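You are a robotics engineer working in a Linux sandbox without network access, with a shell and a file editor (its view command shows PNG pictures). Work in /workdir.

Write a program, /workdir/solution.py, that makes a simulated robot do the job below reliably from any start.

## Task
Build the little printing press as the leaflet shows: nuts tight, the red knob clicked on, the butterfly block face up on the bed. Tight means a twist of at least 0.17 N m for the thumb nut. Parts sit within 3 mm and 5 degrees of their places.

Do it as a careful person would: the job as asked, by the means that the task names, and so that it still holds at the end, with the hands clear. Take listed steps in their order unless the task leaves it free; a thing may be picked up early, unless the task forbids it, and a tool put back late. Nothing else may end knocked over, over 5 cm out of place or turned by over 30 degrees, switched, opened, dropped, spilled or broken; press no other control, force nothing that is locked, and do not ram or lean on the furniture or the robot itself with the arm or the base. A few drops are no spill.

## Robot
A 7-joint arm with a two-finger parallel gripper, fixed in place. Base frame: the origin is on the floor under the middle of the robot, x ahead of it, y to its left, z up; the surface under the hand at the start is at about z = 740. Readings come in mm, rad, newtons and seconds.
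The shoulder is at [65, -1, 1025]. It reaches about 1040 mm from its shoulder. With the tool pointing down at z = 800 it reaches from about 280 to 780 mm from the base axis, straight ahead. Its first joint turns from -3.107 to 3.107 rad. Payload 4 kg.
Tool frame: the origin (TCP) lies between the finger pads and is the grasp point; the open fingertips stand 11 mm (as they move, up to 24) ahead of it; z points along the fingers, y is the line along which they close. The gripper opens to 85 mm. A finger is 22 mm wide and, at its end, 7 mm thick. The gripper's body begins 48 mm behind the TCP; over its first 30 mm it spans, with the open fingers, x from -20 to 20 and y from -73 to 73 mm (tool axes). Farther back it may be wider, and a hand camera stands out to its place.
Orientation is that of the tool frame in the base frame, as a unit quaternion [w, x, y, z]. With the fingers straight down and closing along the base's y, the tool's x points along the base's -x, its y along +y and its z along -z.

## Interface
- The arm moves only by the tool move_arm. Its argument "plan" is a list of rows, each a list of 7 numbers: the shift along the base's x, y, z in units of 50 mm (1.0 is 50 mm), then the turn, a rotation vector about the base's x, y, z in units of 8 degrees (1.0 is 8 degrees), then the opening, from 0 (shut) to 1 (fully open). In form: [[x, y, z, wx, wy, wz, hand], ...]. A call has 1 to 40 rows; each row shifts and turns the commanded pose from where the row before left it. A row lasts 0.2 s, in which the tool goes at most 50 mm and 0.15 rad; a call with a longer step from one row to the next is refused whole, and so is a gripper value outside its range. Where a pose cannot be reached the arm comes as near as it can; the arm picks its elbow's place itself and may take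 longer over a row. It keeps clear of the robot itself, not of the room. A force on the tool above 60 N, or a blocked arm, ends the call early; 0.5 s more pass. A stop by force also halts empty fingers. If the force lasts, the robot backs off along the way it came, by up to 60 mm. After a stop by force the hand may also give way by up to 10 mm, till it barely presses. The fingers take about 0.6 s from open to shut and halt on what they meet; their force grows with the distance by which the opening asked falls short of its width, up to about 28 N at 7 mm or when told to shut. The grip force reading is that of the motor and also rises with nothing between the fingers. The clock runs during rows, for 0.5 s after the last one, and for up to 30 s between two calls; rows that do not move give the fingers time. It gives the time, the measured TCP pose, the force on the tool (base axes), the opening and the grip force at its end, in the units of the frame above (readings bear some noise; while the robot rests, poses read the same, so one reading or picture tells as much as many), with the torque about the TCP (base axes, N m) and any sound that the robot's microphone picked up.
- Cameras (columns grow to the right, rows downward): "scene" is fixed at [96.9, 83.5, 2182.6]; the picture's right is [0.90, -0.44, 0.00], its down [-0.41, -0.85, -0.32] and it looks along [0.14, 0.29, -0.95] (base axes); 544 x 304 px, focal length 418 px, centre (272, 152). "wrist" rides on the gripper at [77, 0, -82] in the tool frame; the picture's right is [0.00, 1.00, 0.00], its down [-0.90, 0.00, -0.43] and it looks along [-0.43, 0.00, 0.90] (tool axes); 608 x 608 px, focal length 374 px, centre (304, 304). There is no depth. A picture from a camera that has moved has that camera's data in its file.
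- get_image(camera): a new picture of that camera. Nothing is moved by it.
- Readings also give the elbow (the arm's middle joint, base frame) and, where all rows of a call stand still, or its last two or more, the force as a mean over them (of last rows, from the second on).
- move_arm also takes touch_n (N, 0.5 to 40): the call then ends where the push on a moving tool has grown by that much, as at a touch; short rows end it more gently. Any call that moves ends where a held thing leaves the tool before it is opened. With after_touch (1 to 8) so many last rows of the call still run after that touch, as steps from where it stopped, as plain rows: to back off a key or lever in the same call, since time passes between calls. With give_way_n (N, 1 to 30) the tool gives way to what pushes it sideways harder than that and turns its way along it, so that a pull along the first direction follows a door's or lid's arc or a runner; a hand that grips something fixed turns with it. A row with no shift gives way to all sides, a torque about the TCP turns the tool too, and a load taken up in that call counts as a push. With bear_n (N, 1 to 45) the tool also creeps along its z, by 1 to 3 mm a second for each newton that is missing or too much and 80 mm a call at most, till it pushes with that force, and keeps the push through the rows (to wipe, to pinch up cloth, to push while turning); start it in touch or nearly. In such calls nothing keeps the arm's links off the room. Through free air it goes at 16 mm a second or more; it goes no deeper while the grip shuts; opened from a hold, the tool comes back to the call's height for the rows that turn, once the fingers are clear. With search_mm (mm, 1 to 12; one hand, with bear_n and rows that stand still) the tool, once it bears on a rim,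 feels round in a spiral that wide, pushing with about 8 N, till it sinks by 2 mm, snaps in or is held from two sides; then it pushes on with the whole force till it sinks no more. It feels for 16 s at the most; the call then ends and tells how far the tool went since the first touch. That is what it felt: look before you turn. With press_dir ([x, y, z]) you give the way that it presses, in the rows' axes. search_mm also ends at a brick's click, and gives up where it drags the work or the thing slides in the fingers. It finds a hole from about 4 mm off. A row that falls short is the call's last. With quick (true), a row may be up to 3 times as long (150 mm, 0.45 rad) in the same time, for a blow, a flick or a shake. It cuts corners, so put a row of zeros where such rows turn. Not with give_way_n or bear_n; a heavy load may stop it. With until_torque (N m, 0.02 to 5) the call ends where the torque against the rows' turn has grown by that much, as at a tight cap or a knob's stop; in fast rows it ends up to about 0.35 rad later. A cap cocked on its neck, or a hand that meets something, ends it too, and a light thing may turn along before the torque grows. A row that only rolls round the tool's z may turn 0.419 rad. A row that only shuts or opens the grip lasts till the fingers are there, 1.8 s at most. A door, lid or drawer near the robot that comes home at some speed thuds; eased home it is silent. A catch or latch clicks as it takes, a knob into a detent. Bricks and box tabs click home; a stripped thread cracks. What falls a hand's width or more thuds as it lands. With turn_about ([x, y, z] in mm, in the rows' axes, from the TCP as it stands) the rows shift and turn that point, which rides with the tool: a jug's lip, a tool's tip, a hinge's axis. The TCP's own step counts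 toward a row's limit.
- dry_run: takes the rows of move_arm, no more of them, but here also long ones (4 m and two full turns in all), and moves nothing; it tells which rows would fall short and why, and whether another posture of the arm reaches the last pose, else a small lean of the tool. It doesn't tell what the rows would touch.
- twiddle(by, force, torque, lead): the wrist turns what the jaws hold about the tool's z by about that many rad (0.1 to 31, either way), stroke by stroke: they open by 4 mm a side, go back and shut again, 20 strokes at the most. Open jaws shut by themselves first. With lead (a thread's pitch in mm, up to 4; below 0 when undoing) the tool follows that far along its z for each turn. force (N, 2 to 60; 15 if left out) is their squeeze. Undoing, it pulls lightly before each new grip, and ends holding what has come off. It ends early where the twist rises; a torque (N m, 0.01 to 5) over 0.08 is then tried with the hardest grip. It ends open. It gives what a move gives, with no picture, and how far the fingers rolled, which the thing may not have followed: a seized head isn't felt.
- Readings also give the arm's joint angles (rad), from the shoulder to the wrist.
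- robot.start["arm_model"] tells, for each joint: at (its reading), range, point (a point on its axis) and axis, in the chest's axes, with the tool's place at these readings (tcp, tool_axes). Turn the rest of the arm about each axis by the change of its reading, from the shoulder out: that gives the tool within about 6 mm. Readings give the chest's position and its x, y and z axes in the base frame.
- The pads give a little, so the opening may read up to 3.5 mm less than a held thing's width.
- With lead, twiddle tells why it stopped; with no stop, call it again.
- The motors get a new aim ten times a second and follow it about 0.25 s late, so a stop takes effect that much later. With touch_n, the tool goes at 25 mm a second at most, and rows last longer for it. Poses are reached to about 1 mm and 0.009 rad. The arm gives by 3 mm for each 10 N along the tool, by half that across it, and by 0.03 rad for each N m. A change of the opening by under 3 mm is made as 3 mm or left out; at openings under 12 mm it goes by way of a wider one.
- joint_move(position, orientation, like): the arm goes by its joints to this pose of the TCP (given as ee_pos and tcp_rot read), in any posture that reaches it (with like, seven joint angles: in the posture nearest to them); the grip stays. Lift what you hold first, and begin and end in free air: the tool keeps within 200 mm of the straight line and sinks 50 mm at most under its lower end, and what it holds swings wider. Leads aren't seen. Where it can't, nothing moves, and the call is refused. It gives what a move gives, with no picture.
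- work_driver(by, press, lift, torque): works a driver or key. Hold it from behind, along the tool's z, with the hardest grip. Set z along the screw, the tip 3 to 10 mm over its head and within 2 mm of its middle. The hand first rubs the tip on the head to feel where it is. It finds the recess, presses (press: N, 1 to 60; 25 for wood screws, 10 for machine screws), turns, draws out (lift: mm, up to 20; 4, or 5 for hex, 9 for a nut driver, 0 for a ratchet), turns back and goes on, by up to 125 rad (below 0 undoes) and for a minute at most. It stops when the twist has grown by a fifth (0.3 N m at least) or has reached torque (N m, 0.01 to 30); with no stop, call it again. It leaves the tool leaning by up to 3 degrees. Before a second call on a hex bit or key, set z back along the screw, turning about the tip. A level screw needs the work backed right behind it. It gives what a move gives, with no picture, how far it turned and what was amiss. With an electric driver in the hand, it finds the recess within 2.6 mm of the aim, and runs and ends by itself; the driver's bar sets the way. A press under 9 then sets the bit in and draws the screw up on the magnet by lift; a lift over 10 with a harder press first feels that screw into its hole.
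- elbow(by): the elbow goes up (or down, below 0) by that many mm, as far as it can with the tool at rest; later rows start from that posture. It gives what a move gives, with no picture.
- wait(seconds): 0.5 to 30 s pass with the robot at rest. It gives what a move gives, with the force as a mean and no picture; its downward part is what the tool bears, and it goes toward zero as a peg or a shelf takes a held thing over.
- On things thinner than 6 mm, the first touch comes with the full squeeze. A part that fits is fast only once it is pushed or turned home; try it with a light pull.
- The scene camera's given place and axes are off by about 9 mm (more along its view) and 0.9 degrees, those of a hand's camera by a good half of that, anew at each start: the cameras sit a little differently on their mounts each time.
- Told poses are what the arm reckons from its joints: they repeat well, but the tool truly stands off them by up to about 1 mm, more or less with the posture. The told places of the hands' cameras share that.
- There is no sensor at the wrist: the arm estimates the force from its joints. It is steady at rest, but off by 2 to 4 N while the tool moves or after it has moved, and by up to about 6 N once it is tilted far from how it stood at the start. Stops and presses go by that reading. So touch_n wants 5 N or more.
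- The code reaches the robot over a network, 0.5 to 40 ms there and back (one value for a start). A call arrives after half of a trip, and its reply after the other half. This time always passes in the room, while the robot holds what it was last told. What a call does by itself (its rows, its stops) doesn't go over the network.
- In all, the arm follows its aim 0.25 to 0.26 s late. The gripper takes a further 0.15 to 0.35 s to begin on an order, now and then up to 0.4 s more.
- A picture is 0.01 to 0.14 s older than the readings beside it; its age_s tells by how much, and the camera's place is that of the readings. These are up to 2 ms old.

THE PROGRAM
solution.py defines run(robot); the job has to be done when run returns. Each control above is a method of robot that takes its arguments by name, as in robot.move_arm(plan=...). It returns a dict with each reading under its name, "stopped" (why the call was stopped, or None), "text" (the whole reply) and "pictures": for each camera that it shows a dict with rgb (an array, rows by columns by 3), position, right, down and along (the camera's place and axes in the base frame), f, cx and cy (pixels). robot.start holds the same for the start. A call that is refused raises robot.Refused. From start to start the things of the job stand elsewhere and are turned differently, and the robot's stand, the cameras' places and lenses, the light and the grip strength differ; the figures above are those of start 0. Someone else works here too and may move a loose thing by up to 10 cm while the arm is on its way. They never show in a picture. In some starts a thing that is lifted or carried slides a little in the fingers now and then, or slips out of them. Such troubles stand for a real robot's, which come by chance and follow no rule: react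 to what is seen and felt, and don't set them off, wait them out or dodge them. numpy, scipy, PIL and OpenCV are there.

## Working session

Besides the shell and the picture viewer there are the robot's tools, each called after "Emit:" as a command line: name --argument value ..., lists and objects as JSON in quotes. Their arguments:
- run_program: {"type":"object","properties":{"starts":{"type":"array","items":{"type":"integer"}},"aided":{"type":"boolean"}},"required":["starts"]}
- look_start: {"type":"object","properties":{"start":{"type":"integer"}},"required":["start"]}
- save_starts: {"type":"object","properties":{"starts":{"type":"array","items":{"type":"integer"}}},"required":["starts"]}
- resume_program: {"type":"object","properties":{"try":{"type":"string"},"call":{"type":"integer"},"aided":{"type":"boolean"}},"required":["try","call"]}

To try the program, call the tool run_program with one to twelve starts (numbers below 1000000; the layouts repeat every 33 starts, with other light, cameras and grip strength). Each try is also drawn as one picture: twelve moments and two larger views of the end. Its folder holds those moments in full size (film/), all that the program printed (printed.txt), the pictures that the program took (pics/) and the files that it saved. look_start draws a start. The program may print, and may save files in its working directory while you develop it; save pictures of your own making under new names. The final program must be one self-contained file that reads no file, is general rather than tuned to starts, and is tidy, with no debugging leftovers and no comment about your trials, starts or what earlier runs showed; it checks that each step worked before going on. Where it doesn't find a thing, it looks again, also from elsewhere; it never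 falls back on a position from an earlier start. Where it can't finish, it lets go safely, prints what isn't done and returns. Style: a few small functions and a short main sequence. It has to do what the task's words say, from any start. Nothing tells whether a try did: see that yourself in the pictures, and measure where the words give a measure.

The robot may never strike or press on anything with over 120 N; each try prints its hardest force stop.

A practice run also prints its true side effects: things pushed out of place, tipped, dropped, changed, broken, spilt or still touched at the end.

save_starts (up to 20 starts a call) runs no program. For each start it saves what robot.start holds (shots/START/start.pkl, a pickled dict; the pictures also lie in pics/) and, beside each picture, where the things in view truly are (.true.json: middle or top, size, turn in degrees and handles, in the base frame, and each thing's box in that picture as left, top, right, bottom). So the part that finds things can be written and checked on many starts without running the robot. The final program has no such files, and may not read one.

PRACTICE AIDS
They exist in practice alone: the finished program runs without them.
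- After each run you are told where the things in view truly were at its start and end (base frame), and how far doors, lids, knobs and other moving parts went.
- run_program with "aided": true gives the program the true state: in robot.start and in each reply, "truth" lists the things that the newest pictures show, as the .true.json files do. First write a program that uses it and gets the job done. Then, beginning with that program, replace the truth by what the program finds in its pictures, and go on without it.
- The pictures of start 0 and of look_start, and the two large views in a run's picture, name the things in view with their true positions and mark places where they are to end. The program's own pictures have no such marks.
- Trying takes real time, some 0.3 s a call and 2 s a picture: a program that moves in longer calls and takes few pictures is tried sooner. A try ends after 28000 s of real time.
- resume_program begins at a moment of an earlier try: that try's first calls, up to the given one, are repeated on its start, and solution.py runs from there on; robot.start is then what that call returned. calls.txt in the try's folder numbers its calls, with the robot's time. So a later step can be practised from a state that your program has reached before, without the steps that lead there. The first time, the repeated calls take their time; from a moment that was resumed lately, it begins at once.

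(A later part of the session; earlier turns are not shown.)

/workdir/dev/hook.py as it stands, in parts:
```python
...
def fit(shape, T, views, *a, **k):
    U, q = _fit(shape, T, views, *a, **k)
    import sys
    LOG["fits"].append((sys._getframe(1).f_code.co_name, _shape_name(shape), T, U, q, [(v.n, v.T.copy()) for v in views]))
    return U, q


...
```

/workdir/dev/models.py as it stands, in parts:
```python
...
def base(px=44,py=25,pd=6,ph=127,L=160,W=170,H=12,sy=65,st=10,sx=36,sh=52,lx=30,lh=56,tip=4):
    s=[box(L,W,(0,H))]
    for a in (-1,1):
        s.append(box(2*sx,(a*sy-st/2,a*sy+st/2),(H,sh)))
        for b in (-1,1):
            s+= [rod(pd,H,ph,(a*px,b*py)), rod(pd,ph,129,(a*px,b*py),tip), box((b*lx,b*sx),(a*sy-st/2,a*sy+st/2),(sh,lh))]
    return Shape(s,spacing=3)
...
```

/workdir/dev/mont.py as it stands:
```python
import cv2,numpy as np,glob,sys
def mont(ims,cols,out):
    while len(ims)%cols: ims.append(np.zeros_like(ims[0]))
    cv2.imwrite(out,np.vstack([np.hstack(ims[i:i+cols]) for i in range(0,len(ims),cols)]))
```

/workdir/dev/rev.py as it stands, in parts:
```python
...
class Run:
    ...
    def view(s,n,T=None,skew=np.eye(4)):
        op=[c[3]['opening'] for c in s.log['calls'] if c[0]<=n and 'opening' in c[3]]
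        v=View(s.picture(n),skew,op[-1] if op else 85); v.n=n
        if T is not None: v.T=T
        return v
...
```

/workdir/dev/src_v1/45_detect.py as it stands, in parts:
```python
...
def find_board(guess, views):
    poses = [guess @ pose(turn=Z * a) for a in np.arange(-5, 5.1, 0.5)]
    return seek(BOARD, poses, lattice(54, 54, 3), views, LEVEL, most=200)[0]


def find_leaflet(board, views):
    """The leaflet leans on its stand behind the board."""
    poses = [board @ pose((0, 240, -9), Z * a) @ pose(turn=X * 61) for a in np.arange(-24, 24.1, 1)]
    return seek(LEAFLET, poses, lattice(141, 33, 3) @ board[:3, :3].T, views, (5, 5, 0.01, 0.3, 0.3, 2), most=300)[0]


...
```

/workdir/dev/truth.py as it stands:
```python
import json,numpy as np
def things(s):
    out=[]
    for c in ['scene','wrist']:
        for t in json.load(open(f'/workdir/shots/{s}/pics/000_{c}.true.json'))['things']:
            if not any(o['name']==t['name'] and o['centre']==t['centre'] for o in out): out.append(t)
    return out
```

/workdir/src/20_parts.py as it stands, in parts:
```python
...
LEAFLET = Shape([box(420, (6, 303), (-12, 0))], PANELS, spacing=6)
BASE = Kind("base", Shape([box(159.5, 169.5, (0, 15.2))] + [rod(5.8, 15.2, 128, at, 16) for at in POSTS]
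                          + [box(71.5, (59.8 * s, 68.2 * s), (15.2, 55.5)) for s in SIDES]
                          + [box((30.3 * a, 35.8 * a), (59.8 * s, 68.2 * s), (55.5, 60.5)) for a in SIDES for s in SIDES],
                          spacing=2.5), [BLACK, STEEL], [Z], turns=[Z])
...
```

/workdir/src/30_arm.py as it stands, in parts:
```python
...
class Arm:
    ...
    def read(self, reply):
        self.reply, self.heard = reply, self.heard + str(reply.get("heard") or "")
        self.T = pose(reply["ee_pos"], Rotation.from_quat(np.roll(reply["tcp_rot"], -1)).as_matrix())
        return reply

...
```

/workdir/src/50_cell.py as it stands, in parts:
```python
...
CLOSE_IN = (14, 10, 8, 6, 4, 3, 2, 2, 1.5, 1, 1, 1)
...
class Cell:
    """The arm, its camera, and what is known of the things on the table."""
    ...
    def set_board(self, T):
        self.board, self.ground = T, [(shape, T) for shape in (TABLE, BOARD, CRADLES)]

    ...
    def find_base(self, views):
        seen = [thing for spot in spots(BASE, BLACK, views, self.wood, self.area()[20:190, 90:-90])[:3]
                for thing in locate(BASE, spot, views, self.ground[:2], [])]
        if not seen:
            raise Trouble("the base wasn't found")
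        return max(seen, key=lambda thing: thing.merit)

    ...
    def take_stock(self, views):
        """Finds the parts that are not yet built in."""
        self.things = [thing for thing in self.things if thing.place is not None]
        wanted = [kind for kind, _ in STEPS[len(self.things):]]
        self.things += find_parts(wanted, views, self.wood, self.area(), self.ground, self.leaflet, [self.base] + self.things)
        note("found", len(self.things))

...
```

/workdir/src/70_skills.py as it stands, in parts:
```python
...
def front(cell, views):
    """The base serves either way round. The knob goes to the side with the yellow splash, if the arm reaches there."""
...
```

Emit:
run_program --starts '[165,170,171,172,173,177,178,180,183,188,192,194]' --aided true

```text
start 165: the simulator could not run this start; take another

start 170: the program ran to its end; ended at 1744 s after 580 calls; force stops 0; side effects: none; picture: runs/023_start170/film.png
truly, at the start (base frame, mm): press base middle [269.0, 395.0, 813.0], turned 129.0 degrees; side frame middle [317.0, 583.0, 795.0], turned 13.0 degrees; bearing block middle [363.0, 705.0, 751.0], turned -36.0 degrees; bridge bar middle [168.0, 759.0, 754.0], turned 124.0 degrees; side frame middle [608.0, 356.0, 795.0], turned 63.0 degrees; bearing block middle [403.0, 158.0, 760.0], turned 21.0 degrees; bridge bar middle [566.0, 320.0, 754.0], turned 53.0 degrees; drive roller middle [419.0, 255.0, 774.0], turned -136.0 degrees; top roller middle [90.0, 584.0, 774.0], turned -136.0 degrees; press bed middle [195.0, 513.0, 753.0], turned -43.0 degrees; butterfly printing block middle [601.0, 232.0, 754.0], turned 166.0 degrees; thumb nut middle [6.0, 629.0, 755.0], turned 96.0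 degrees; thumb nut middle [21.0, 568.0, 755.0], turned 51.0 degrees; thumb nut middle [487.0, 247.0, 755.0], turned -117.0 degrees; thumb nut middle [494.0, 190.0, 755.0], turned 149.0 degrees; drive knob middle [516.0, 159.0, 781.0], turned -135.0 degrees
truly, at the end (base frame, mm): press base middle [269.0, 394.0, 813.0], turned 129.0 degrees; side frame middle [297.0, 360.0, 811.0], turned 128.0 degrees; bearing block middle [241.0, 429.0, 846.0], turned 129.0 degrees; bridge bar middle [241.0, 428.0, 863.0], turned -52.0 degrees; side frame middle [240.0, 429.0, 811.0], turned 129.0 degrees; bearing block middle [297.0, 360.0, 846.0], turned -52.0 degrees; bridge bar middle [297.0, 360.0, 863.0], turned 129.0 degrees; top roller middle [269.0, 395.0, 828.0], turned -141.0 degrees; press bed middle [267.0, 394.0, 809.0], turned -52.0 degrees; butterfly printing block middle [311.0, 429.0, 818.0], turned 129.0 degrees; thumb nut middle [260.0, 445.0, 874.0], turned 9.0 degrees; thumb nut middle [221.0, 414.0, 874.0], turned 28.0 degrees; thumb nut middle [316.0, 375.0, 874.0], turned -111.0 degrees; thumb nut middle [277.0, 344.0, 874.0], turned -118.0 degrees; drive knob middle [228.0, 445.0, 790.0], turned 39.0 degrees; press board middle [333.0, 460.0, 753.0], turned -45.0 degrees
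130 t260 held SLID 0.61 [-1. -0. -0.] 0.75 [-0.5 -0.9  0.3]; 176 t339 held SLID 0.52 [2.6 0.  0. ] 0.71 [-1.2  4.5 -1.3]; 220 t419 TROUBLE bearing block stopped in row 3: the held thing left the tool; the commanded pose is now the measured one; 260 t510 held SLID 0.58 [ 1.  0. -0.] 0.72 [-1.4  3.7  2.7]; 467 t1388 TROUBLE thumb nut stopped in row 4: the held thing left the tool; the commanded pose is now the measured one; 540 t1682 held SLID 0.51 [-0.2  0.  -0. ] 0.62 [ 0.   0.3 -2.9]

start 171: the program ran to its end; ended at 1750 s after 572 calls; force stops 0; side effects: none; picture: runs/023_start171/film.png
truly, at the start (base frame, mm): press base middle [291.0, 429.0, 813.0], turned -38.0 degrees; side frame middle [305.0, 701.0, 795.0], turned -74.0 degrees; bearing block middle [211.0, 690.0, 760.0], turned -138.0 degrees; bridge bar middle [221.0, 780.0, 754.0], turned -75.0 degrees; side frame middle [528.0, 455.0, 795.0], turned -170.0 degrees; bearing block middle [494.0, 267.0, 760.0], turned 107.0 degrees; bridge bar middle [612.0, 297.0, 754.0], turned -7.0 degrees; drive roller middle [419.0, 255.0, 774.0], turned -136.0 degrees; top roller middle [90.0, 584.0, 774.0], turned -136.0 degrees; press bed middle [154.0, 494.0, 753.0], turned 130.0 degrees; butterfly printing block middle [477.0, 393.0, 754.0], turned 42.0 degrees; thumb nut middle [28.0, 729.0, 751.0], turned -136.0 degrees; thumb nut middle [139.0, 631.0, 755.0], turned -112.0 degrees; thumb nut middle [480.0, 90.0, 755.0], turned 6.0 degrees; thumb nut middle [332.0, 277.0, 755.0], turned -31.0 degrees; drive knob middle [516.0, 159.0, 781.0], turned -135.0 degrees
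truly, at the end (base frame, mm): press base middle [291.0, 429.0, 813.0], turned -38.0 degrees; side frame middle [256.0, 456.0, 811.0], turned 142.0 degrees; bearing block middle [256.0, 457.0, 846.0], turned 142.0 degrees; bridge bar middle [256.0, 456.0, 863.0], turned -38.0 degrees; side frame middle [326.0, 401.0, 811.0], turned -39.0 degrees; bearing block middle [326.0, 401.0, 846.0], turned 141.0 degrees; bridge bar middle [327.0, 402.0, 863.0], turned -38.0 degrees; drive roller middle [296.0, 425.0, 790.0], turned 52.0 degrees; top roller middle [292.0, 428.0, 828.0], turned -129.0 degrees; press bed middle [290.0, 427.0, 809.0], turned 142.0 degrees; butterfly printing block middle [258.0, 385.0, 818.0], turned -38.0 degrees; thumb nut middle [272.0, 476.0, 874.0], turned 66.0 degrees; thumb nut middle [342.0, 421.0, 874.0], turned -156.0 degrees; thumb nut middle [311.0, 381.0, 874.0], turned 21.0 degrees; thumb nut middle [241.0, 436.0, 874.0], turned -43.0 degrees; drive knob middle [342.0, 389.0, 790.0], turned -129.0 degrees
50 t123 held SLID 0.64 [-0.1  0.  -0. ] 0.84 [-0.8  1.1  0.2]; 154 t339 TROUBLE bed stopped in row 4: the held thing left the tool; the commanded pose is now the measured one; 182 t400 TROUBLE bed the bed is no longer where it was; 239 t506 held SLID 0.62 [ 0.3 -0.  -0. ] 0.76 [ 1.3 -1.5  0.6]; 289 t590 held SLID 0.51 [1.4 0.  0. ] 0.79 [-2.4  5.2 -0.8]; 315 t650 held SLID 0.80 [-1.1  0.   0. ] 0.91 [-1.7  0.9  1.1]; 531 t1687 held SLID 0.62 [-0. -0.  0.] 0.76 [ 1.4 -2.2 -3. ]

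start 172: the program ran to its end; ended at 1621 s after 492 calls; force stops 0; side effects: none; picture: runs/023_start172/film.png
truly, at the start (base frame, mm): press base middle [325.0, 312.0, 813.0], turned 139.0 degrees; side frame middle [234.0, 528.0, 795.0], turned 115.0 degrees; bearing block middle [228.0, 746.0, 751.0], turned 169.0 degrees; bridge bar middle [45.0, 450.0, 754.0], turned 95.0 degrees; side frame middle [684.0, 163.0, 795.0], turned 137.0 degrees; bearing block middle [551.0, 298.0, 760.0], turned -180.0 degrees; bridge bar middle [531.0, 196.0, 754.0], turned -16.0 degrees; drive roller middle [454.0, 149.0, 774.0], turned -136.0 degrees; top roller middle [125.0, 478.0, 774.0], turned -136.0 degrees; press bed middle [231.0, 407.0, 753.0], turned -43.0 degrees; butterfly printing block middle [366.0, 151.0, 754.0], turned -92.0 degrees; thumb nut middle [127.0, 549.0, 755.0], turned 76.0 degrees; thumb nut middle [272.0, 694.0, 752.0], turned -97.0 degrees; thumb nut middle [426.0, 107.0, 755.0], turned 179.0 degrees; thumb nut middle [635.0, 288.0, 755.0], turned 169.0 degrees; drive knob middle [552.0, 53.0, 781.0], turned -135.0 degrees
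truly, at the end (base frame, mm): press base middle [325.0, 312.0, 813.0], turned 139.0 degrees; side frame middle [359.0, 283.0, 811.0], turned -41.0 degrees; bearing block middle [291.0, 341.0, 846.0], turned 139.0 degrees; bridge bar middle [292.0, 341.0, 863.0], turned 139.0 degrees; side frame middle [291.0, 341.0, 811.0], turned -41.0 degrees; bearing block middle [359.0, 283.0, 846.0], turned 139.0 degrees; bridge bar middle [359.0, 283.0, 863.0], turned -41.0 degrees; drive roller middle [320.0, 316.0, 790.0], turned -131.0 degrees; top roller middle [325.0, 312.0, 828.0], turned -131.0 degrees; press bed middle [325.0, 311.0, 809.0], turned -41.0 degrees; butterfly printing block middle [360.0, 353.0, 818.0], turned 140.0 degrees; thumb nut middle [275.0, 322.0, 874.0], turned 33.0 degrees; thumb nut middle [307.0, 360.0, 874.0], turned 55.0 degrees; thumb nut middle [375.0, 302.0, 874.0], turned 159.0 degrees; thumb nut middle [342.0, 264.0, 874.0], turned 156.0 degrees; drive knob middle [276.0, 355.0, 790.0], turned 49.0 degrees
98 t226 held SLID 0.59 [-0.5 -0.  -0. ] 0.70 [ 0.4 -1.4  0.3]; 452 t1551 held SLID 0.61 [ 0.6 -0.  -0. ] 0.73 [ 1.3 -1.4  1.2]

start 173: the simulator could not run this start; take another

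start 177: the simulator could not run this start; take another

start 178: the program ran to its end; ended at 1819 s after 629 calls; force stops 0; side effects: none; picture: runs/023_start178/film.png
truly, at the start (base frame, mm): press base middle [380.0, 375.0, 813.0], turned -45.0 degrees; side frame middle [274.0, 587.0, 795.0], turned 37.0 degrees; bearing block middle [162.0, 510.0, 760.0], turned -100.0 degrees; bridge bar middle [200.0, 761.0, 747.0], turned 167.0 degrees; side frame middle [594.0, 267.0, 795.0], turned 75.0 degrees; bearing block middle [674.0, 156.0, 760.0], turned 55.0 degrees; bridge bar middle [697.0, 222.0, 754.0], turned -171.0 degrees; drive roller middle [444.0, 148.0, 774.0], turned -136.0 degrees; top roller middle [115.0, 479.0, 774.0], turned -136.0 degrees; press bed middle [221.0, 407.0, 753.0], turned -43.0 degrees; butterfly printing block middle [516.0, 202.0, 754.0], turned 54.0 degrees; thumb nut middle [68.0, 605.0, 755.0], turned -170.0 degrees; thumb nut middle [66.0, 404.0, 752.0], turned 73.0 degrees; thumb nut middle [343.0, 147.0, 755.0], turned 127.0 degrees; thumb nut middle [488.0, 22.0, 755.0], turned 99.0 degrees; drive knob middle [541.0, 51.0, 781.0], turned -135.0 degrees
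truly, at the end (base frame, mm): press base middle [380.0, 375.0, 813.0], turned -45.0 degrees; side frame middle [348.0, 407.0, 811.0], turned 136.0 degrees; bearing block middle [348.0, 407.0, 846.0], turned 136.0 degrees; bridge bar middle [348.0, 406.0, 863.0], turned -45.0 degrees; side frame middle [411.0, 344.0, 811.0], turned -45.0 degrees; bearing block middle [411.0, 344.0, 846.0], turned 135.0 degrees; bridge bar middle [411.0, 344.0, 863.0], turned 135.0 degrees; drive roller middle [384.0, 370.0, 790.0], turned 44.0 degrees; top roller middle [380.0, 375.0, 828.0], turned -135.0 degrees; press bed middle [379.0, 374.0, 809.0], turned -45.0 degrees; butterfly printing block middle [341.0, 337.0, 818.0], turned -46.0 degrees; thumb nut middle [393.0, 326.0, 874.0], turned 130.0 degrees; thumb nut middle [366.0, 424.0, 874.0], turned 42.0 degrees; thumb nut middle [330.0, 389.0, 874.0], turned 139.0 degrees; thumb nut middle [429.0, 361.0, 874.0], turned 111.0 degrees; drive knob middle [425.0, 328.0, 790.0], turned -136.0 degrees
152 t298 held SLID 0.64 [-0.4 -0.  -0. ] 0.79 [ 0.9 -1.8  0.8]; 174 t341 TROUBLE bearing block stopped in row 4: the held thing left the tool; the commanded pose is now the measured one; 209 t414 TROUBLE bearing block stopped in row 3: the held thing left the tool; the commanded pose is now the measured one; 298 t577 held SLID 0.69 [ 0.1  0.  -0. ] 0.79 [-1.9  2.4 -0.8]; 399 t768 held SLID 0.56 [-0.1  0.  -0. ] 0.83 [-0.2  0.1 10.4]; 556 t1534 held SLID 0.68 [1.1 0.  0. ] 0.79 [-0.2  1.9 -0. ]; 590 t1757 held SLID 0.49 [-1.4 -0.  -0. ] 0.74 [ 1.8 -3.1 -0.6]

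start 180: the simulator could not run this start; take another

start 183: the simulator could not run this start; take another

start 188: the simulator could not run this start; take another

start 192: the simulator could not run this start; take another

start 194: the simulator could not run this start; take another
```

```bash
cd /workdir && ls runs | tail -14 && cat runs/023_start170/notes.txt | cut -c1-190
```

```text
022_start118
022_start119
023_start165
023_start170
023_start171
023_start172
023_start173
023_start177
023_start178
023_start180
023_start183
023_start188
023_start192
023_start194
34 t68 calibration 0.67
34 t68 found 15
38 t79 examine side frame side frame 0.73 314 [-0.1  0.1 -0. ] 0
41 t86 last look 0.72 [-0.1 -0.  -0.   0.   0.   0.2]
48 t98 held  0.73 [-0.3  0.  -0. ] 0.74 [-0.3  0.1 -0.2]
48 t98 base 0.76 [ 0.   0.2 -0. ]
50 t106 insert side frame 0 [ 0.1 -0.2 -0.3  0.  -0.1 -0. ] [0.9, -0.7, 0.7] 
53 t109 base 0.65 [-0.1 -0.1 -0. ]
53 t109 SEATED side frame [ 0.1  0.1 -0.8 -0.2 -0.1  0.2] 0.69 1.0
58 t120 examine side frame side frame 0.78 347 [ 0.   0.  -0.1] 0
61 t124 last look 0.69 [-0.1  0.1 -0.  -0.   0.   0.6]
68 t137 held  0.65 [ 0.4  0.  -0. ] 0.66 [0.3 0.3 0. ]
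68 t137 base 0.64 [ 0.5 -0.3 -0.1]
70 t145 insert side frame 0 [ 0.4 -0.5 -0.   0.  -0.1 -0.1] [-0.6, -0.8, 1.8] 
73 t148 base 0.65 [-0.  -0.3  0.1]
73 t148 SEATED side frame [ 0.7 -0.4  0.2 -0.  -0.  -0.5] 0.59 1.2
78 t161 examine drive roller drive roller 0.66 116 [-0.4  0.3 -0.9] 0
78 t161 shift drive roller 30 0 0 0
81 t172 last look 0.49 [-0.5  0.4  0.   0.   0.   0.2]
89 t186 held  0.43 [-0.5 -0.  -0. ] 0.48 [ 0.8 -0.8 -1.4]
98 t201 examine drive roller drive roller 0.53 55 [ 3.2 -2.  -0.6] 1
101 t207 last look 0.52 [-0.1  0.2 -0.   0.  -0.  -0.1]
109 t221 held  0.58 [-0.3 -0.   0. ] 0.64 [ 0.4 -0.7  0.6]
109 t221 base 0.66 [-0.5  0.8 -0. ]
111 t227 insert drive roller 0 [ 0.2 -0.4  0.2 -0.2  0.1 -0.2] [1.8, -0.2, 0.6] 
114 t230 base 0.6 [0.3 0.1 0. ]
114 t230 SEATED drive roller [ 0.2 -0.3  0.3 -0.3 -0.3 -0.2] 0.61 0.8
119 t241 examine bed bed 0.81 411 [0.1 0.  0.1] 0
122 t248 last look 0.7 [ 0. -0.  0.  0. -0. -0.]
130 t260 held SLID 0.61 [-1. -0. -0.] 0.75 [-0.5 -0.9  0.3]
130 t260 base 0.64 [-1.2 -1.2 -0. ]
132 t263 insert bed 0 [ 0.6 -0.6  0.9 -0.2  0.1 -0.2] [1.1, 0.7, 3.1] 
135 t267 base 0.65 [ 0.2  0.2 -0.1]
135 t267 SEATED bed [ 0.2 -0.1  1.  -0.2  0.1 -0.1] 0.88 1.4
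140 t276 examine top roller top roller 0.72 163 [-0.5  0.5 -0.4] 1
143 t281 last look 0.55 [ 0.5 -0.6 -0.  -0.   0.  -0.3]
151 t293 held  0.58 [ 0. -0. -0.] 0.67 [ 0.9 -1.2  0.6]
151 t293 base 0.64 [0.9 0.8 0.1]
153 t297 insert top roller 0 [ 0.1  0.1 -0.3  0.1  0.  -0.2] [-0.2, -0.9, -2.0] 
156 t301 base 0.68 [-0.2 -0.   0. ]
156 t301 SEATED top roller [-0.  -0.2 -0.1 -0.2 -0.2 -0.3] 0.7 0.5
164 t318 examine bearing block bearing block 0.57 50 [-0.   0.4  0.2] 1
168 t326 last look 0.62 [ 0.4 -0.6 -0.   0.   0.   0.1]
176 t339 held SLID 0.52 [2.6 0.  0. ] 0.71 [-1.2  4.5 -1.3]
176 t339 base 0.68 [ 0.4 -0.2  0. ]
178 t343 insert bearing block 0 [ 0.5  0.8 -0.9  0.1 -0.1 -0.1] [-0.2, -0.1, 2.1] 
181 t346 base 0.62 [-0.1  0.2  0. ]
181 t346 SEATED bearing block [-0.  -0.2 -0.2 -0.4  0.1  0.2] 0.8 0.4
188 t361 examine bearing block bearing block 0.64 78 [ 0.7  1.6 -1.3] 79
188 t361 shift bearing block 21 90 15 4
192 t370 last look 0.57 [ 0.  -0.3  0.  -0.   0.  -0.2]
200 t384 held  0.50 [-0.2 -0.  -0. ] 0.50 [-3.2  2.3  2.4]
212 t404 examine bearing block bearing block 0.61 79 [-1.9 -7.  -0.7] 65
212 t404 shift bearing block 21 12 1 53
216 t412 last look 0.64 [ 0.1 -0.2  0.   0.  -0.  -1. ]
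220 t419 TROUBLE bearing block stopped in row 3: the held thing left the tool; the commanded pose is now the measured one
241 t448 found 15
248 t485 examine bearing block bearing block 0.57 54 [-0.1  0.1 -1.2] 90
248 t485 shift bearing block 21 12 20 58
252 t493 last look 0.64 [-0.3 -0.2 -0.   0.   0.  -0.3]
260 t510 held SLID 0.58 [ 1.  0. -0.] 0.72 [-1.4  3.7  2.7]
272 t531 examine bearing block bearing block 0.52 41 [-3.5 -0.9 -0.1] 6
276 t538 last look 0.49 [ 0.1  0.4 -0.   0.  -0.  -2.6]
284 t551 held  0.50 [-0.3  0.  -0. ] 0.55 [-2.3  2.6  0.1]
284 t551 base 0.67 [ 0.1 -0.1 -0.1]
286 t555 insert bearing block 0 [ 0.7 -0.  12.9 -0.1  0.3 -0.2] [-0.7, 1.2, 1.2] 
288 t561 insert bearing block 1 [ 1.6  1.3 -0.9 -0.3  0.3 -0.2] [-0.4, -0.7, 3.3] 
291 t564 base 0.58 [-0.1  0.4 -0. ]
291 t564 SEATED bearing block [ 0.   0.6  0.3 -0.6 -0.5  0.7] 0.79 1.0
299 t576 examine bridge bar bridge bar 0.74 201 [-0.3 -0.1 -0.2] 1
303 t586 last look 0.74 [-0.4  0.1 -0.  -0.  -0.  -0.2]
310 t598 held  0.73 [-0.4 -0.  -0. ] 0.74 [-0.6  0.3 -0.3]
310 t598 base 0.66 [ 0.  -0.1  0.1]
312 t602 insert bridge bar 0 [ 0.1 -0.4 -0.3 -0.  -0.1 -0.3] [-1.2, 0.1, 3.3] 
315 t605 base 0.63 [ 0.2  0.2 -0. ]
315 t605 SEATED bridge bar [-0.5 -0.4  0.5 -1.  -0.2  0.4] 0.76 1.3
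322 t617 examine bridge bar bridge bar 0.72 152 [ 0.  -0.2  0.7] 2
322 t617 shift bridge bar 14 0 15 15
326 t626 last look 0.78 [ 0.   0.4 -0.  -0.   0.   0. ]
334 t642 held  0.77 [-0.5 -0.  -0. ] 0.79 [-0.8  0.4 -0.4]
346 t661 examine bridge bar bridge bar 0.81 265 [0.2 0.2 0.8] 0
350 t668 last look 0.79 [ 0.  -0.5 -0.   0.  -0.   0.2]
357 t678 held  0.68 [0.2 0.  0. ] 0.68 [ 0.5 -0.4  0.6]
357 t678 base 0.73 [-0.2  0.  -0. ]
359 t682 insert bridge bar 0 [ 0.3 -0.1  6.8 -0.2  0.2  0.1] [0.6, -1.2, 2.3] 
361 t690 insert bridge bar 1 [-0.4  1.2 -0.6 -0.5 -0.8 -0.4] [-0.2, 1.2, 0.8] 
364 t693 base 0.66 [-0.   0.2 -0. ]
364 t693 SEATED bridge bar [-0.9  0.4  0.9 -1.7  0.1 -0.6] 0.81 2.4
371 t705 examine thumb nut thumb nut 0.72 88 [0.  0.1 0.7] 1
375 t712 last look 0.66 [-0.3 -0.   0.   0.   0.  -0. ]
382 t723 held  0.68 [-0.2 -0.  -0. ] 0.70 [ 0.6 -1.   0.4]
382 t723 base 0.56 [ 0.1 -0.5  0. ]
384 t726 insert thumb nut 0 [ 0.3  0.2  5.5 -0.1  0.1 -0.1] [0.7, 1.7, 1.6] 
386 t794 twiddle 16.232 False [315.5, 375.0, 899.4] 
388 t865 twiddle 16.406 False [315.3, 375.0, 896.0] 
390 t898 twiddle 5.411 True [315.8, 375.7, 894.7] 
393 t901 base 0.68 [ 0.   0.1 -0. ]
393 t901 SEATED thumb nut [ 0.1  0.  -0.1 -0.6  0.3  0. ] 0.79 0.2
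400 t914 examine thumb nut thumb nut 0.62 57 [-0.2 -0.   0.2] 1
404 t922 last look 0.76 [-0.2 -0.2  0.   0.  -0.   0. ]
411 t932 held  0.67 [-0.3 -0.  -0. ] 0.71 [ 0.3 -0.9 -0.3]
411 t932 base 0.68 [-0.3  0.1 -0. ]
413 t935 insert thumb nut 0 [-0.1 -0.1  5.5  0.1 -0.1  0. ] [-0.8, -0.6, 0.2] 
415 t1006 twiddle 16.232 False [221.8, 413.3, 898.2] 
417 t1069 twiddle 10.35 False [222.0, 413.8, 896.5] 
419 t1135 twiddle 12.287 True [221.3, 413.9, 893.7] 
422 t1138 base 0.61 [-0.2  0.4 -0. ]
422 t1138 SEATED thumb nut [-0.5 -0.1 -0.3 -0.1 -0.9 -0. ] 0.82 0.7
429 t1153 examine thumb nut thumb nut 0.65 65 [0.1 0.1 0.8] 1
433 t1162 last look 0.75 [ 0.2  0.1  0.   0.   0.  -0. ]
440 t1176 held  0.63 [-1.3 -0.  -0. ] 0.70 [-0.3 -1.3  0.1]
440 t1176 base 0.62 [ 0.4 -0.4  0. ]
442 t1179 insert thumb nut 0 [-0.2  0.5  4.8 -0.2  0.1  0. ] [-1.8, -0.2, 2.9] 
444 t1251 twiddle 16.581 False [277.1, 343.5, 898.0] 
446 t1322 twiddle 16.406 False [277.9, 344.7, 896.1] 
448 t1357 twiddle 4.974 True [276.8, 343.6, 895.4] 
451 t1360 base 0.61 [-0.3  0.3  0.1]
451 t1360 SEATED thumb nut [-0.1 -0.  -0.1  0.2 -0.5 -0.1] 0.82 0.2
458 t1373 examine thumb nut thumb nut 0.71 90 [ 0.1 -0.2  0.3] 1
462 t1379 last look 0.71 [ 0.  -0.1  0.   0.   0.  -0. ]
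467 t1388 TROUBLE thumb nut stopped in row 4: the held thing left the tool; the commanded pose is now the measured one
487 t1414 found 15
494 t1433 examine thumb nut thumb nut 0.68 79 [-0.1 -0.   0.7] 1
498 t1440 last look 0.75 [ 0.  -0.3  0.   0.   0.  -0. ]
505 t1451 held  0.66 [ 0.3 -0.   0. ] 0.70 [ 1.3 -1.2  1.1]
505 t1451 base 0.66 [ 0.1  0.3 -0. ]
507 t1455 insert thumb nut 0 [ 0.2  0.3  5.4  0.1 -0.   0.2] [-0.5, -0.1, 1.0] 
509 t1525 twiddle 16.232 False [260.4, 444.2, 898.4] 
511 t1594 twiddle 16.406 False [260.4, 444.9, 895.8] 
513 t1628 twiddle 5.411 True [260.5, 444.8, 894.8] 
516 t1632 base 0.57 [-0.1  0.1  0. ]
516 t1632 SEATED thumb nut [ 0.3 -0.1  0.5  0.5 -0.2 -0.1] 0.69 0.6
520 t1638 stub 0.56 [0.5 0.3 0.4 0.  0.  0. ]
528 t1655 examine knob knob 0.6 83 [-0.1  0.1  2.1] 0
532 t1664 last look 0.47 [ 0.2  0.2 -0.  -0.  -0.   1.7]
540 t1682 held SLID 0.51 [-0.2  0.  -0. ] 0.62 [ 0.   0.3 -2.9]
540 t1682 base 0.53 [0.1 0.1 0.1]
542 t1686 insert knob 0 [ 0.7 -0.8  0.9 -0.2 -0.1  0.2] [-2.4, 2.2, 2.8] snap
543 t1687 pull 0.7 [-1.2, 1.8, 2.5] snap
546 t1690 base 0.66 [ 0.9 -1.1 -0.1]
546 t1690 SEATED knob [ 1.4 -0.1  0.6  0.2 -0.9 -0.6] 0.51 1.6
554 t1708 examine butterfly block butterfly block 0.55 104 [ 0.   0.1 -0.8] 2
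558 t1713 last look 0.64 [-0.3 -0.3 -0.  -0.   0.   0.1]
566 t1726 held  0.62 [-0.3 -0.   0. ] 0.65 [ 0.3 -0.7  0.5]
566 t1726 base 0.59 [-2.6  1.2 -0.1]
568 t1729 insert butterfly block 0 [-0.4 -0.2  0.   0.1 -0.1  0.1] [0.7, -0.2, 0.6] 
571 t1732 base 0.64 [ 0.3 -0.3 -0.1]
571 t1732 SEATED butterfly block [ 0.3 -0.6  0.3  0.3  0.   0. ] 0.67 0.8
578 t1742 END side frame [-0.2  0.3 -1.1 -0.4 -0.2 -0.6] 0.54
578 t1742 END side frame [-0.2 -0.4  1.1  0.5  0.1 -0.3] 0.65
578 t1742 END top roller [ 0.2 -0.4  0.1  0.4 -1.   0.3] 0.71
578 t1742 END bed [ 0.4  1.7  0.9 -0.1  0.5 -0.2] 0.81
578 t1742 END drive roller [-0.6 -0.1  0.7  0.   0.5  1.2] 0.56
578 t1742 END bearing block [-0.4 -0.4 -1.1  0.3  0.4 -0.7] 0.76
578 t1742 END bridge bar [-0.8 -0.6 -0.9 -1.   1.   0.6] 0.72
578 t1742 END bridge bar [-0.7  0.6 -0.2 -1.7  0.5 -1.1] 0.68
578 t1742 END thumb nut [ 0.   0.2 -0.1  0.5  0.1  0.1] 0.73
578 t1742 END thumb nut [ 0.2  0.3 -0.4  1.6 -0.9 -0. ] 0.68
578 t1742 END thumb nut [ 0.   0.1 -0.1  0.9 -0.4  0.1] 0.73
578 t1742 END bearing block [ 0.1  0.5 -0.6  0.8  0.  -0.2] 0.74
578 t1742 END knob [-1.3  0.7 -1.9 -0.2  2.2  1.4] 0.62
578 t1742 END butterfly block [ 0.1  0.7  0.3 -0.8  1.6  0.1] 0.62
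578 t1742 END thumb nut [-0.1 -0.1  0.5 -0.1  0.1  0. ] 0.67
```

View /workdir/runs/023_start170/film.png

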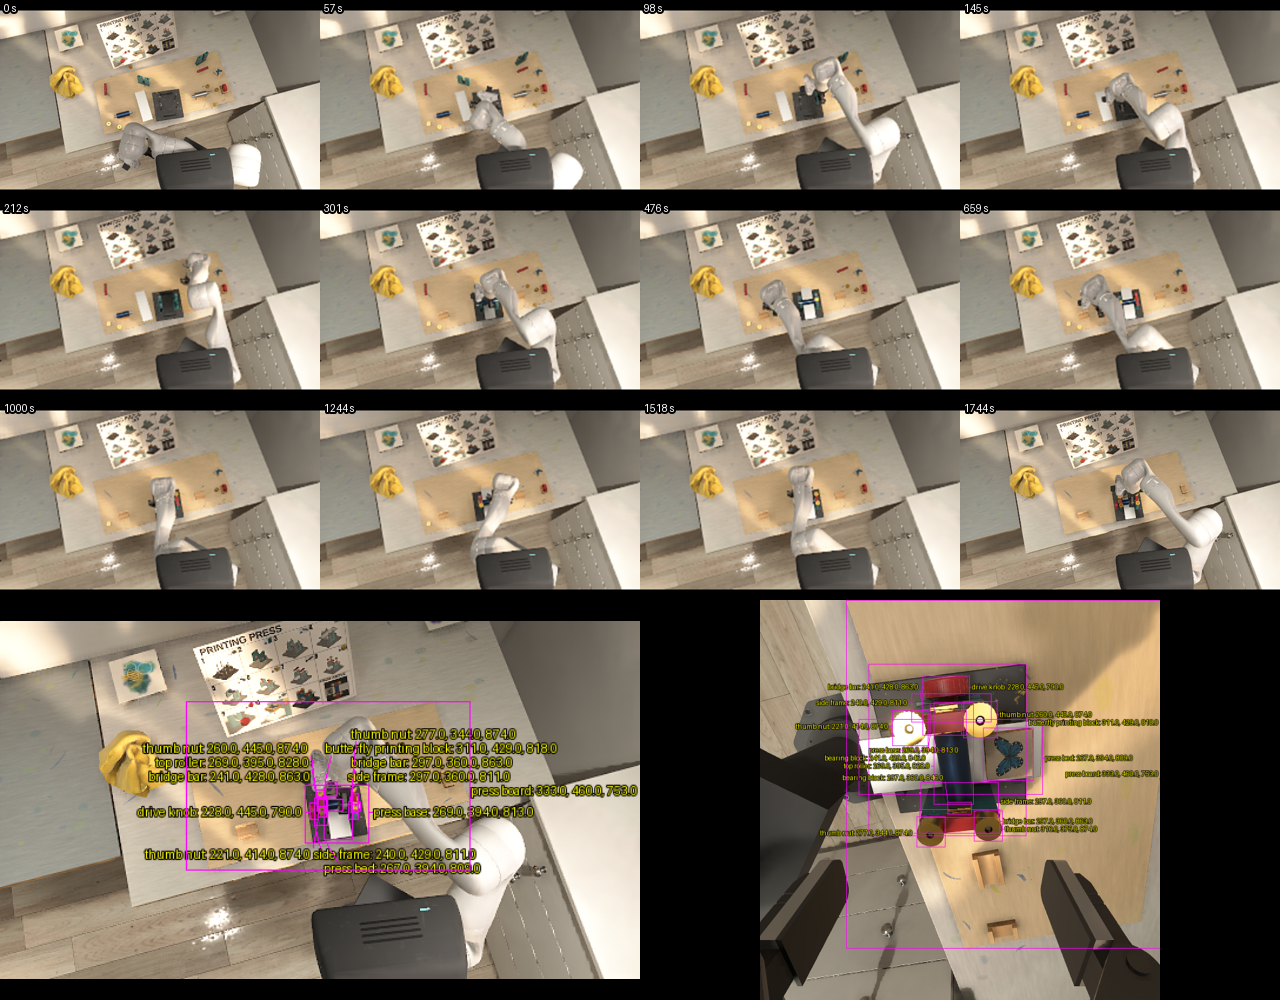

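```bash
cd /workdir && for s in 165 173 177 180 183 188 192 194 170; do echo "== $s"; ls -la --time-style=full-iso runs/023_start$s | tail -n +4 | cut -c24- ; ls runs/023_start$s/pics 2>/dev/null | wc -l; done; cat runs/023_start170/printed.txt | tail -5 | cut -c1-300
```

```text
== 165
nt  4096 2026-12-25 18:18:40.358008568 +0000 .link
nt  4096 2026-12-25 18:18:40.343225911 +0000 pics
nt     0 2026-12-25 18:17:03.021468644 +0000 printed.txt
nt 65217 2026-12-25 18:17:02.752061599 +0000 solution.py
38
== 173
nt  4096 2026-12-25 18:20:11.718004465 +0000 .link
nt  4096 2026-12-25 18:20:11.705307073 +0000 pics
nt     0 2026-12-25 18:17:51.694352431 +0000 printed.txt
nt 65217 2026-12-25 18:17:51.384949048 +0000 solution.py
38
== 177
nt  4096 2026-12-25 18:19:00.578007660 +0000 .link
nt  4096 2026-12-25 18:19:00.569585230 +0000 pics
nt     0 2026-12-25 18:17:05.503332700 +0000 printed.txt
nt 65217 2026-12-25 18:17:04.988378613 +0000 solution.py
38
== 180
nt  4096 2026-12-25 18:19:40.694005858 +0000 .link
nt  4096 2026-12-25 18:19:40.675925235 +0000 pics
nt     0 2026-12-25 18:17:28.840607654 +0000 printed.txt
nt 65217 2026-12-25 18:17:28.562792385 +0000 solution.py
38
== 183
nt  4096 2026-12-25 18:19:24.826006571 +0000 .link
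nt  4096 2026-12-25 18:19:24.824824559 +0000 pics
nt     0 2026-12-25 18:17:25.873246332 +0000 printed.txt
nt 65217 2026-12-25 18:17:25.586727054 +0000 solution.py
38
== 188
nt  4096 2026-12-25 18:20:38.830003248 +0000 .link
nt  4096 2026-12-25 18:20:38.812220526 +0000 pics
nt     0 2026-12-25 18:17:51.482630177 +0000 printed.txt
nt 65217 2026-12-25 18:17:51.158893202 +0000 solution.py
38
== 192
nt  4096 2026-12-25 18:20:53.818002574 +0000 .link
nt  4096 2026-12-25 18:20:53.801041327 +0000 pics
nt     0 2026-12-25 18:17:52.834010702 +0000 printed.txt
nt 65217 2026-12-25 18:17:52.477813512 +0000 solution.py
38
== 194
nt  4096 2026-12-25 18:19:28.554006404 +0000 .link
nt  4096 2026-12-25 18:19:28.553048674 +0000 pics
nt     0 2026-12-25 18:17:29.430011753 +0000 printed.txt
nt 65217 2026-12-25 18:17:29.148714326 +0000 solution.py
38
== 170
nt   12291 1970-01-01 00:00:00.000000000 +0000 calls.txt
nt    4096 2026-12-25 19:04:54.473883986 +0000 film
nt 1486184 1970-01-01 00:00:00.000000000 +0000 film.png
nt 2532381 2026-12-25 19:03:47.829886978 +0000 log.pkl
nt    9293 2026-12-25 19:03:47.834668302 +0000 notes.txt
nt   12288 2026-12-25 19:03:46.105887056 +0000 pics
nt     490 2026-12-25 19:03:47.801886980 +0000 printed.txt
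nt   65217 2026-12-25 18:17:50.166970893 +0000 solution.py
282
130 t260 held SLID 0.61 [-1. -0. -0.] 0.75 [-0.5 -0.9  0.3]; 176 t339 held SLID 0.52 [2.6 0.  0. ] 0.71 [-1.2  4.5 -1.3]; 220 t419 TROUBLE bearing block stopped in row 3: the held thing left the tool; the commanded pose is now the measured one; 260 t510 held SLID 0.58 [ 1.  0. -0.] 0.72 [-1.4  3.7  
```

```bash
cd /workdir && for s in 171 172 178; do echo "== $s"; grep -E "TROUBLE|SLID|shift|insert .* [1-4] \[|twiddle|stub|pull|push|opening|knob" runs/023_start$s/notes.txt | cut -c1-150; done
```

```text
== 171
39 t88 shift side frame 72 0 10 10
50 t123 held SLID 0.64 [-0.1  0.  -0. ] 0.84 [-0.8  1.1  0.2]
73 t166 insert side frame 1 [ -3.1   1.7 100.7  -0.4  -0.7   0.1] [0.1, -0.2, 0.3] 
75 t179 insert side frame 2 [-1.6  0.4  0.1 -0.   0.5  0.3] [0.2, -1.5, 1.6] 
97 t230 insert side frame 1 [-0.9  0.1 -0.1 -0.2 -0.4  0.1] [1.5, -2.3, 2.7] 
105 t244 shift drive roller 30 0 0 0
154 t339 TROUBLE bed stopped in row 4: the held thing left the tool; the commanded pose is now the measured one
182 t400 TROUBLE bed the bed is no longer where it was
239 t506 held SLID 0.62 [ 0.3 -0.  -0. ] 0.76 [ 1.3 -1.5  0.6]
289 t590 held SLID 0.51 [1.4 0.  0. ] 0.79 [-2.4  5.2 -0.8]
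293 t603 insert bearing block 1 [-1.6 -3.2 -2.6  2.2 -0.7  0.1] [2.7, 0.7, -1.7] 
303 t620 shift bridge bar 72 0 15 15
315 t650 held SLID 0.80 [-1.1  0.   0. ] 0.91 [-1.7  0.9  1.1]
365 t746 insert bridge bar 1 [-0.7  0.8 -0.9  0.4  0.2  0. ] [0.2, -3.8, 11.7] 
390 t853 twiddle 16.232 False [241.5, 436.0, 897.2] 
392 t924 twiddle 16.406 False [241.6, 436.4, 894.0] 
394 t957 twiddle 5.411 True [242.2, 435.7, 893.3] 
419 t1066 twiddle 16.057 False [341.4, 419.5, 897.7] 
421 t1136 twiddle 16.406 False [341.7, 420.3, 895.1] 
423 t1170 twiddle 5.411 True [342.6, 419.8, 894.7] 
433 t1186 shift thumb nut 23 30 15 60
472 t1319 twiddle 16.057 False [271.9, 475.3, 899.4] 
474 t1389 twiddle 16.406 False [271.0, 474.2, 896.0] 
476 t1422 twiddle 5.847 True [273.3, 475.1, 896.2] 
501 t1536 twiddle 16.232 False [310.7, 381.0, 898.5] 
503 t1606 twiddle 16.406 False [310.9, 380.8, 895.4] 
505 t1640 twiddle 5.411 True [311.4, 380.4, 895.2] 
512 t1653 stub 0.67 [ 0.3  0.1 -0.3  0.   0.  -0. ]
519 t1665 examine knob knob 0.7 131 [-0.1  0.3 -0.2] 0
531 t1687 held SLID 0.62 [-0. -0.  0.] 0.76 [ 1.4 -2.2 -3. ]
533 t1691 insert knob 0 [10.8 -0.   1.1 -0.   0.2 -0.2] [1.3, -2.3, 1.7] 
535 t1694 insert knob 1 [-0.4 -0.3  0.6  0.   0.3  0.2] [3.3, -4.2, 0.3] snap
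536 t1695 pull -0.4 [2.4, -5.6, 0.7] snap
539 t1699 SEATED knob [ 0.2  0.1  0.6  0.1  1.  -0. ] 0.77 0.9
571 t1748 END knob [-1.2  0.5  0.7 -0.3  2.1  0.4] 0.65
== 172
56 t123 insert side frame 1 [ 1.5  0.5  0.6 -0.9  2.7 -0.2] [1.8, 0.5, 2.5] 
79 t180 insert side frame 1 [ 1.6  0.8  0.3 -0.7  1.3  0.1] [0.8, -1.6, -0.1] 
87 t198 shift drive roller 30 0 0 0
98 t226 held SLID 0.59 [-0.5 -0.  -0. ] 0.70 [ 0.4 -1.4  0.3]
198 t402 shift bearing block 21 0 10 10
285 t566 insert bridge bar 1 [-0.2 -0.2 -1.1 -0.2  0.3  0.2] [-1.3, -1.1, 0.6] 
310 t674 twiddle 16.232 False [375.8, 301.9, 899.5] 
312 t745 twiddle 16.406 False [375.0, 301.2, 897.2] 
314 t780 twiddle 4.957 True [374.6, 301.6, 896.4] 
339 t895 twiddle 13.265 False [273.9, 321.7, 898.4] 
341 t968 twiddle 16.074 False [274.6, 322.1, 896.9] 
343 t1017 twiddle 8.552 True [274.4, 321.1, 895.6] 
368 t1130 twiddle 16.406 False [341.9, 264.1, 899.3] 
370 t1201 twiddle 16.406 False [341.2, 263.5, 897.3] 
372 t1236 twiddle 5.027 True [341.8, 264.1, 897.7] 
382 t1254 shift thumb nut 23 13 5 25
421 t1391 twiddle 16.232 False [308.0, 360.0, 898.9] 
423 t1461 twiddle 16.406 False [307.5, 359.6, 898.1] 
425 t1495 twiddle 5.411 True [306.4, 359.1, 896.9] 
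432 t1504 stub 0.57 [ 0.6 -0.7  0.2 -0.  -0.  -0. ]
440 t1523 examine knob knob 0.73 121 [-0.3 -0.1  0.4] 0
452 t1551 held SLID 0.61 [ 0.6 -0.  -0. ] 0.73 [ 1.3 -1.4  1.2]
454 t1554 insert knob 0 [ 1.5  0.3  1.   0.2 -0.2  0.7] [-3.9, -1.7, 0.6] snap
455 t1556 pull 1.5 [-3.4, -1.8, 2.4] snap
458 t1559 SEATED knob [ 1.1 -1.1  1.2 -0.2  1.9 -0.9] 0.77 2.2
490 t1619 END knob [-1.3 -0.6 -1.5  0.1  1.6  0.9] 0.77
== 178
79 t170 shift drive roller 30 0 0 0
152 t298 held SLID 0.64 [-0.4 -0.  -0. ] 0.79 [ 0.9 -1.8  0.8]
174 t341 TROUBLE bearing block stopped in row 4: the held thing left the tool; the commanded pose is now the measured one
201 t400 shift bearing block 21 12 20 58
209 t414 TROUBLE bearing block stopped in row 3: the held thing left the tool; the commanded pose is now the measured one
237 t470 shift bearing block 21 12 0 51
298 t577 held SLID 0.69 [ 0.1  0.  -0. ] 0.79 [-1.9  2.4 -0.8]
302 t586 insert bearing block 1 [ 1.5 -2.1 10.2 -0.4  0.5  0.1] [2.1, -1.7, -0.8] 
304 t592 insert bearing block 2 [-0.8 -2.1 -1.8  0.1 -0.1  0.7] [1.2, 0.2, 0.0] 
315 t611 shift bridge bar 72 90 10 10
339 t655 shift bridge bar 72 30 0 60
387 t744 shift bridge bar 72 0 5 7
399 t768 held SLID 0.56 [-0.1  0.  -0. ] 0.83 [-0.2  0.1 10.4]
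449 t920 twiddle 16.232 False [331.4, 389.4, 899.3] 
451 t990 twiddle 16.406 False [330.9, 389.7, 897.9] 
453 t1023 twiddle 5.149 True [330.4, 388.6, 897.2] 
478 t1132 twiddle 16.057 False [429.6, 361.5, 898.7] 
480 t1201 twiddle 16.406 False [429.2, 361.7, 896.4] 
482 t1235 twiddle 5.428 True [429.5, 361.4, 895.6] 
492 t1252 shift thumb nut 23 9 0 25
531 t1385 twiddle 15.882 False [366.5, 424.7, 898.0] 
533 t1454 twiddle 16.406 False [366.9, 424.8, 896.3] 
535 t1498 twiddle 5.533 True [366.0, 424.7, 896.2] 
556 t1534 held SLID 0.68 [1.1 0.  0. ] 0.79 [-0.2  1.9 -0. ]
560 t1607 twiddle 16.232 False [392.9, 326.1, 901.7] 
562 t1678 twiddle 16.406 False [394.1, 326.1, 900.7] 
564 t1711 twiddle 5.411 True [393.8, 326.3, 900.5] 
571 t1724 stub 0.63 [-0.8  0.   0.1 -0.   0.  -0. ]
578 t1735 examine knob knob 0.73 115 [-0.5  0.  -0.9] 0
590 t1757 held SLID 0.49 [-1.4 -0.  -0. ] 0.74 [ 1.8 -3.1 -0.6]
592 t1761 insert knob 0 [ 2.  -0.3  0.1  0.2 -0.3  0.1] [0.3, -3.6, -2.5] snap
593 t1762 pull 2.2 [2.3, -4.7, -2.7] snap
596 t1766 SEATED knob [ 1.8 -0.7  0.7 -0.  -1.6 -0.6] 0.67 2.2
628 t1817 END knob [ 0.3 -0.8  0.5 -0.2  0.4 -1.7] 0.63
```

```bash
cd /workdir && free -m; nproc; cat /sys/fs/cgroup/memory.max /sys/fs/cgroup/memory.peak /sys/fs/cgroup/memory.events /sys/fs/cgroup/cpu.max 2>&1; ls -la --time-style=full-iso runs/023_start165/pics | tail -4 | cut -c24-;  ls -la --time-style=full-iso runs/023_start170/pics | sed -n 38,46p | cut -c24-; df -h /workdir | tail -1; cat dev/data.py
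```

```text
               total        used        free      shared  buff/cache   available
Mem:            3984         339        3577          13         291        3644
Swap:              0           0           0
2
cat: /sys/fs/cgroup/memory.max: No such file or directory
cat: /sys/fs/cgroup/memory.peak: No such file or directory
cat: /sys/fs/cgroup/memory.events: No such file or directory
cat: /sys/fs/cgroup/cpu.max: No such file or directory
t    198 1970-01-01 00:00:00.000000000 +0000 041_wrist.json
t 449641 1970-01-01 00:00:00.000000000 +0000 041_wrist.png
t    196 1970-01-01 00:00:00.000000000 +0000 044_wrist.json
t 477125 1970-01-01 00:00:00.000000000 +0000 044_wrist.png
t    198 1970-01-01 00:00:00.000000000 +0000 040_wrist.json
t 572255 1970-01-01 00:00:00.000000000 +0000 040_wrist.png
t    196 1970-01-01 00:00:00.000000000 +0000 043_wrist.json
t 581822 1970-01-01 00:00:00.000000000 +0000 043_wrist.png
t    198 1970-01-01 00:00:00.000000000 +0000 046_wrist.json
t 572836 1970-01-01 00:00:00.000000000 +0000 046_wrist.png
t    196 1970-01-01 00:00:00.000000000 +0000 048_wrist.json
t 585758 1970-01-01 00:00:00.000000000 +0000 048_wrist.png
t    198 1970-01-01 00:00:00.000000000 +0000 052_wrist.json
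/dev/vda        252G  2.9G   79G   4% /
exec(open('/workdir/dev/rev.py').read())
from truth import things
def all_truth(r):
    out=[]
    for n,ts in r.log['truth']:
        for t in ts or []:
            if not any(o['name']==t['name'] and norm(np.subtract(o['centre'],t['centre']))<4 for o in out): out.append(t)
    return out
def board_of(th):
    g=lambda n:[np.array(t['centre']) for t in th if t['name']==n]
    a,b=g('drive roller'),g('top roller')
    return pose((*((a[0]+b[0])[:2]/2),749),Z*heading(a[0]-b[0]))@pose((27,84,0))
SURVEYS=sorted(d.split('/')[-1] for d in glob.glob('/workdir/runs/01[78]_*') if '112' not in d)
def calibrated(r):
    import os
    f=r.dir+'/cal.pkl'
    if not os.path.exists(f):
        t=next(t for t in all_truth(r) if t['name']=='press base')
        V=[r.view(n) for n in r.ns[:15]]
        T,q=fit(BASE.shape,pose((*t['centre'][:2],749),Z*t['yaw']),V,(20,20,.1,.1,.1,10),CLOSE_IN,mount=True)
        pickle.dump((T,inv(V[0].told)@V[0].T),open(f,'wb'))
    T,E=pickle.load(open(f,'rb'))
    return T,E,[r.view(n,skew=E) for n in r.ns[:15]]
```

```bash
cd /workdir && cat > dev/t_mem.py <<'EOF'
exec(open('/workdir/dev/rev.py').read())
import resource,time
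def note(*a): pass
rss=lambda:resource.getrusage(resource.RUSAGE_SELF).ru_maxrss//1024
r=Run(sys.argv[1]); s=r.log['states'][0]; print('start',rss())
V=[r.view(n,skew=s['skew']) for n in r.ns[:17]]; print('views',rss())
cell=Cell.__new__(Cell); cell.things=[]; cell.base=None; cell.hold=None
t=time.time(); cell.set_board(find_board(s['board'],V[:10])); print('board',rss(),time.time()-t)
cell.wood=s['wood']; cell.leaflet=[(LEAFLET,find_leaflet(cell.board,V[:10]))]; print('leaflet',rss(),time.time()-t)
cell.base=cell.find_base(V[:10]); print('base',rss(),time.time()-t)
fit(BASE.shape,s['base'],V,(20,20,.01,.01,.01,10),CLOSE_IN,mount=True); print('cal',rss(),time.time()-t)
cell.base.T=s['base']; front(cell,V); print('front',rss(),time.time()-t)
cell.take_stock(V); print('stock',rss(),time.time()-t,len(cell.things))
EOF
OMP_NUM_THREADS=1 python dev/t_mem.py 023_start170
```

```text
start 99
views 187
board 366 2.256967782974243
leaflet 366 6.718075513839722
base 366 10.759220123291016
cal 366 11.856770992279053
front 366 12.033187627792358
stock 447 48.81951189041138 15
```

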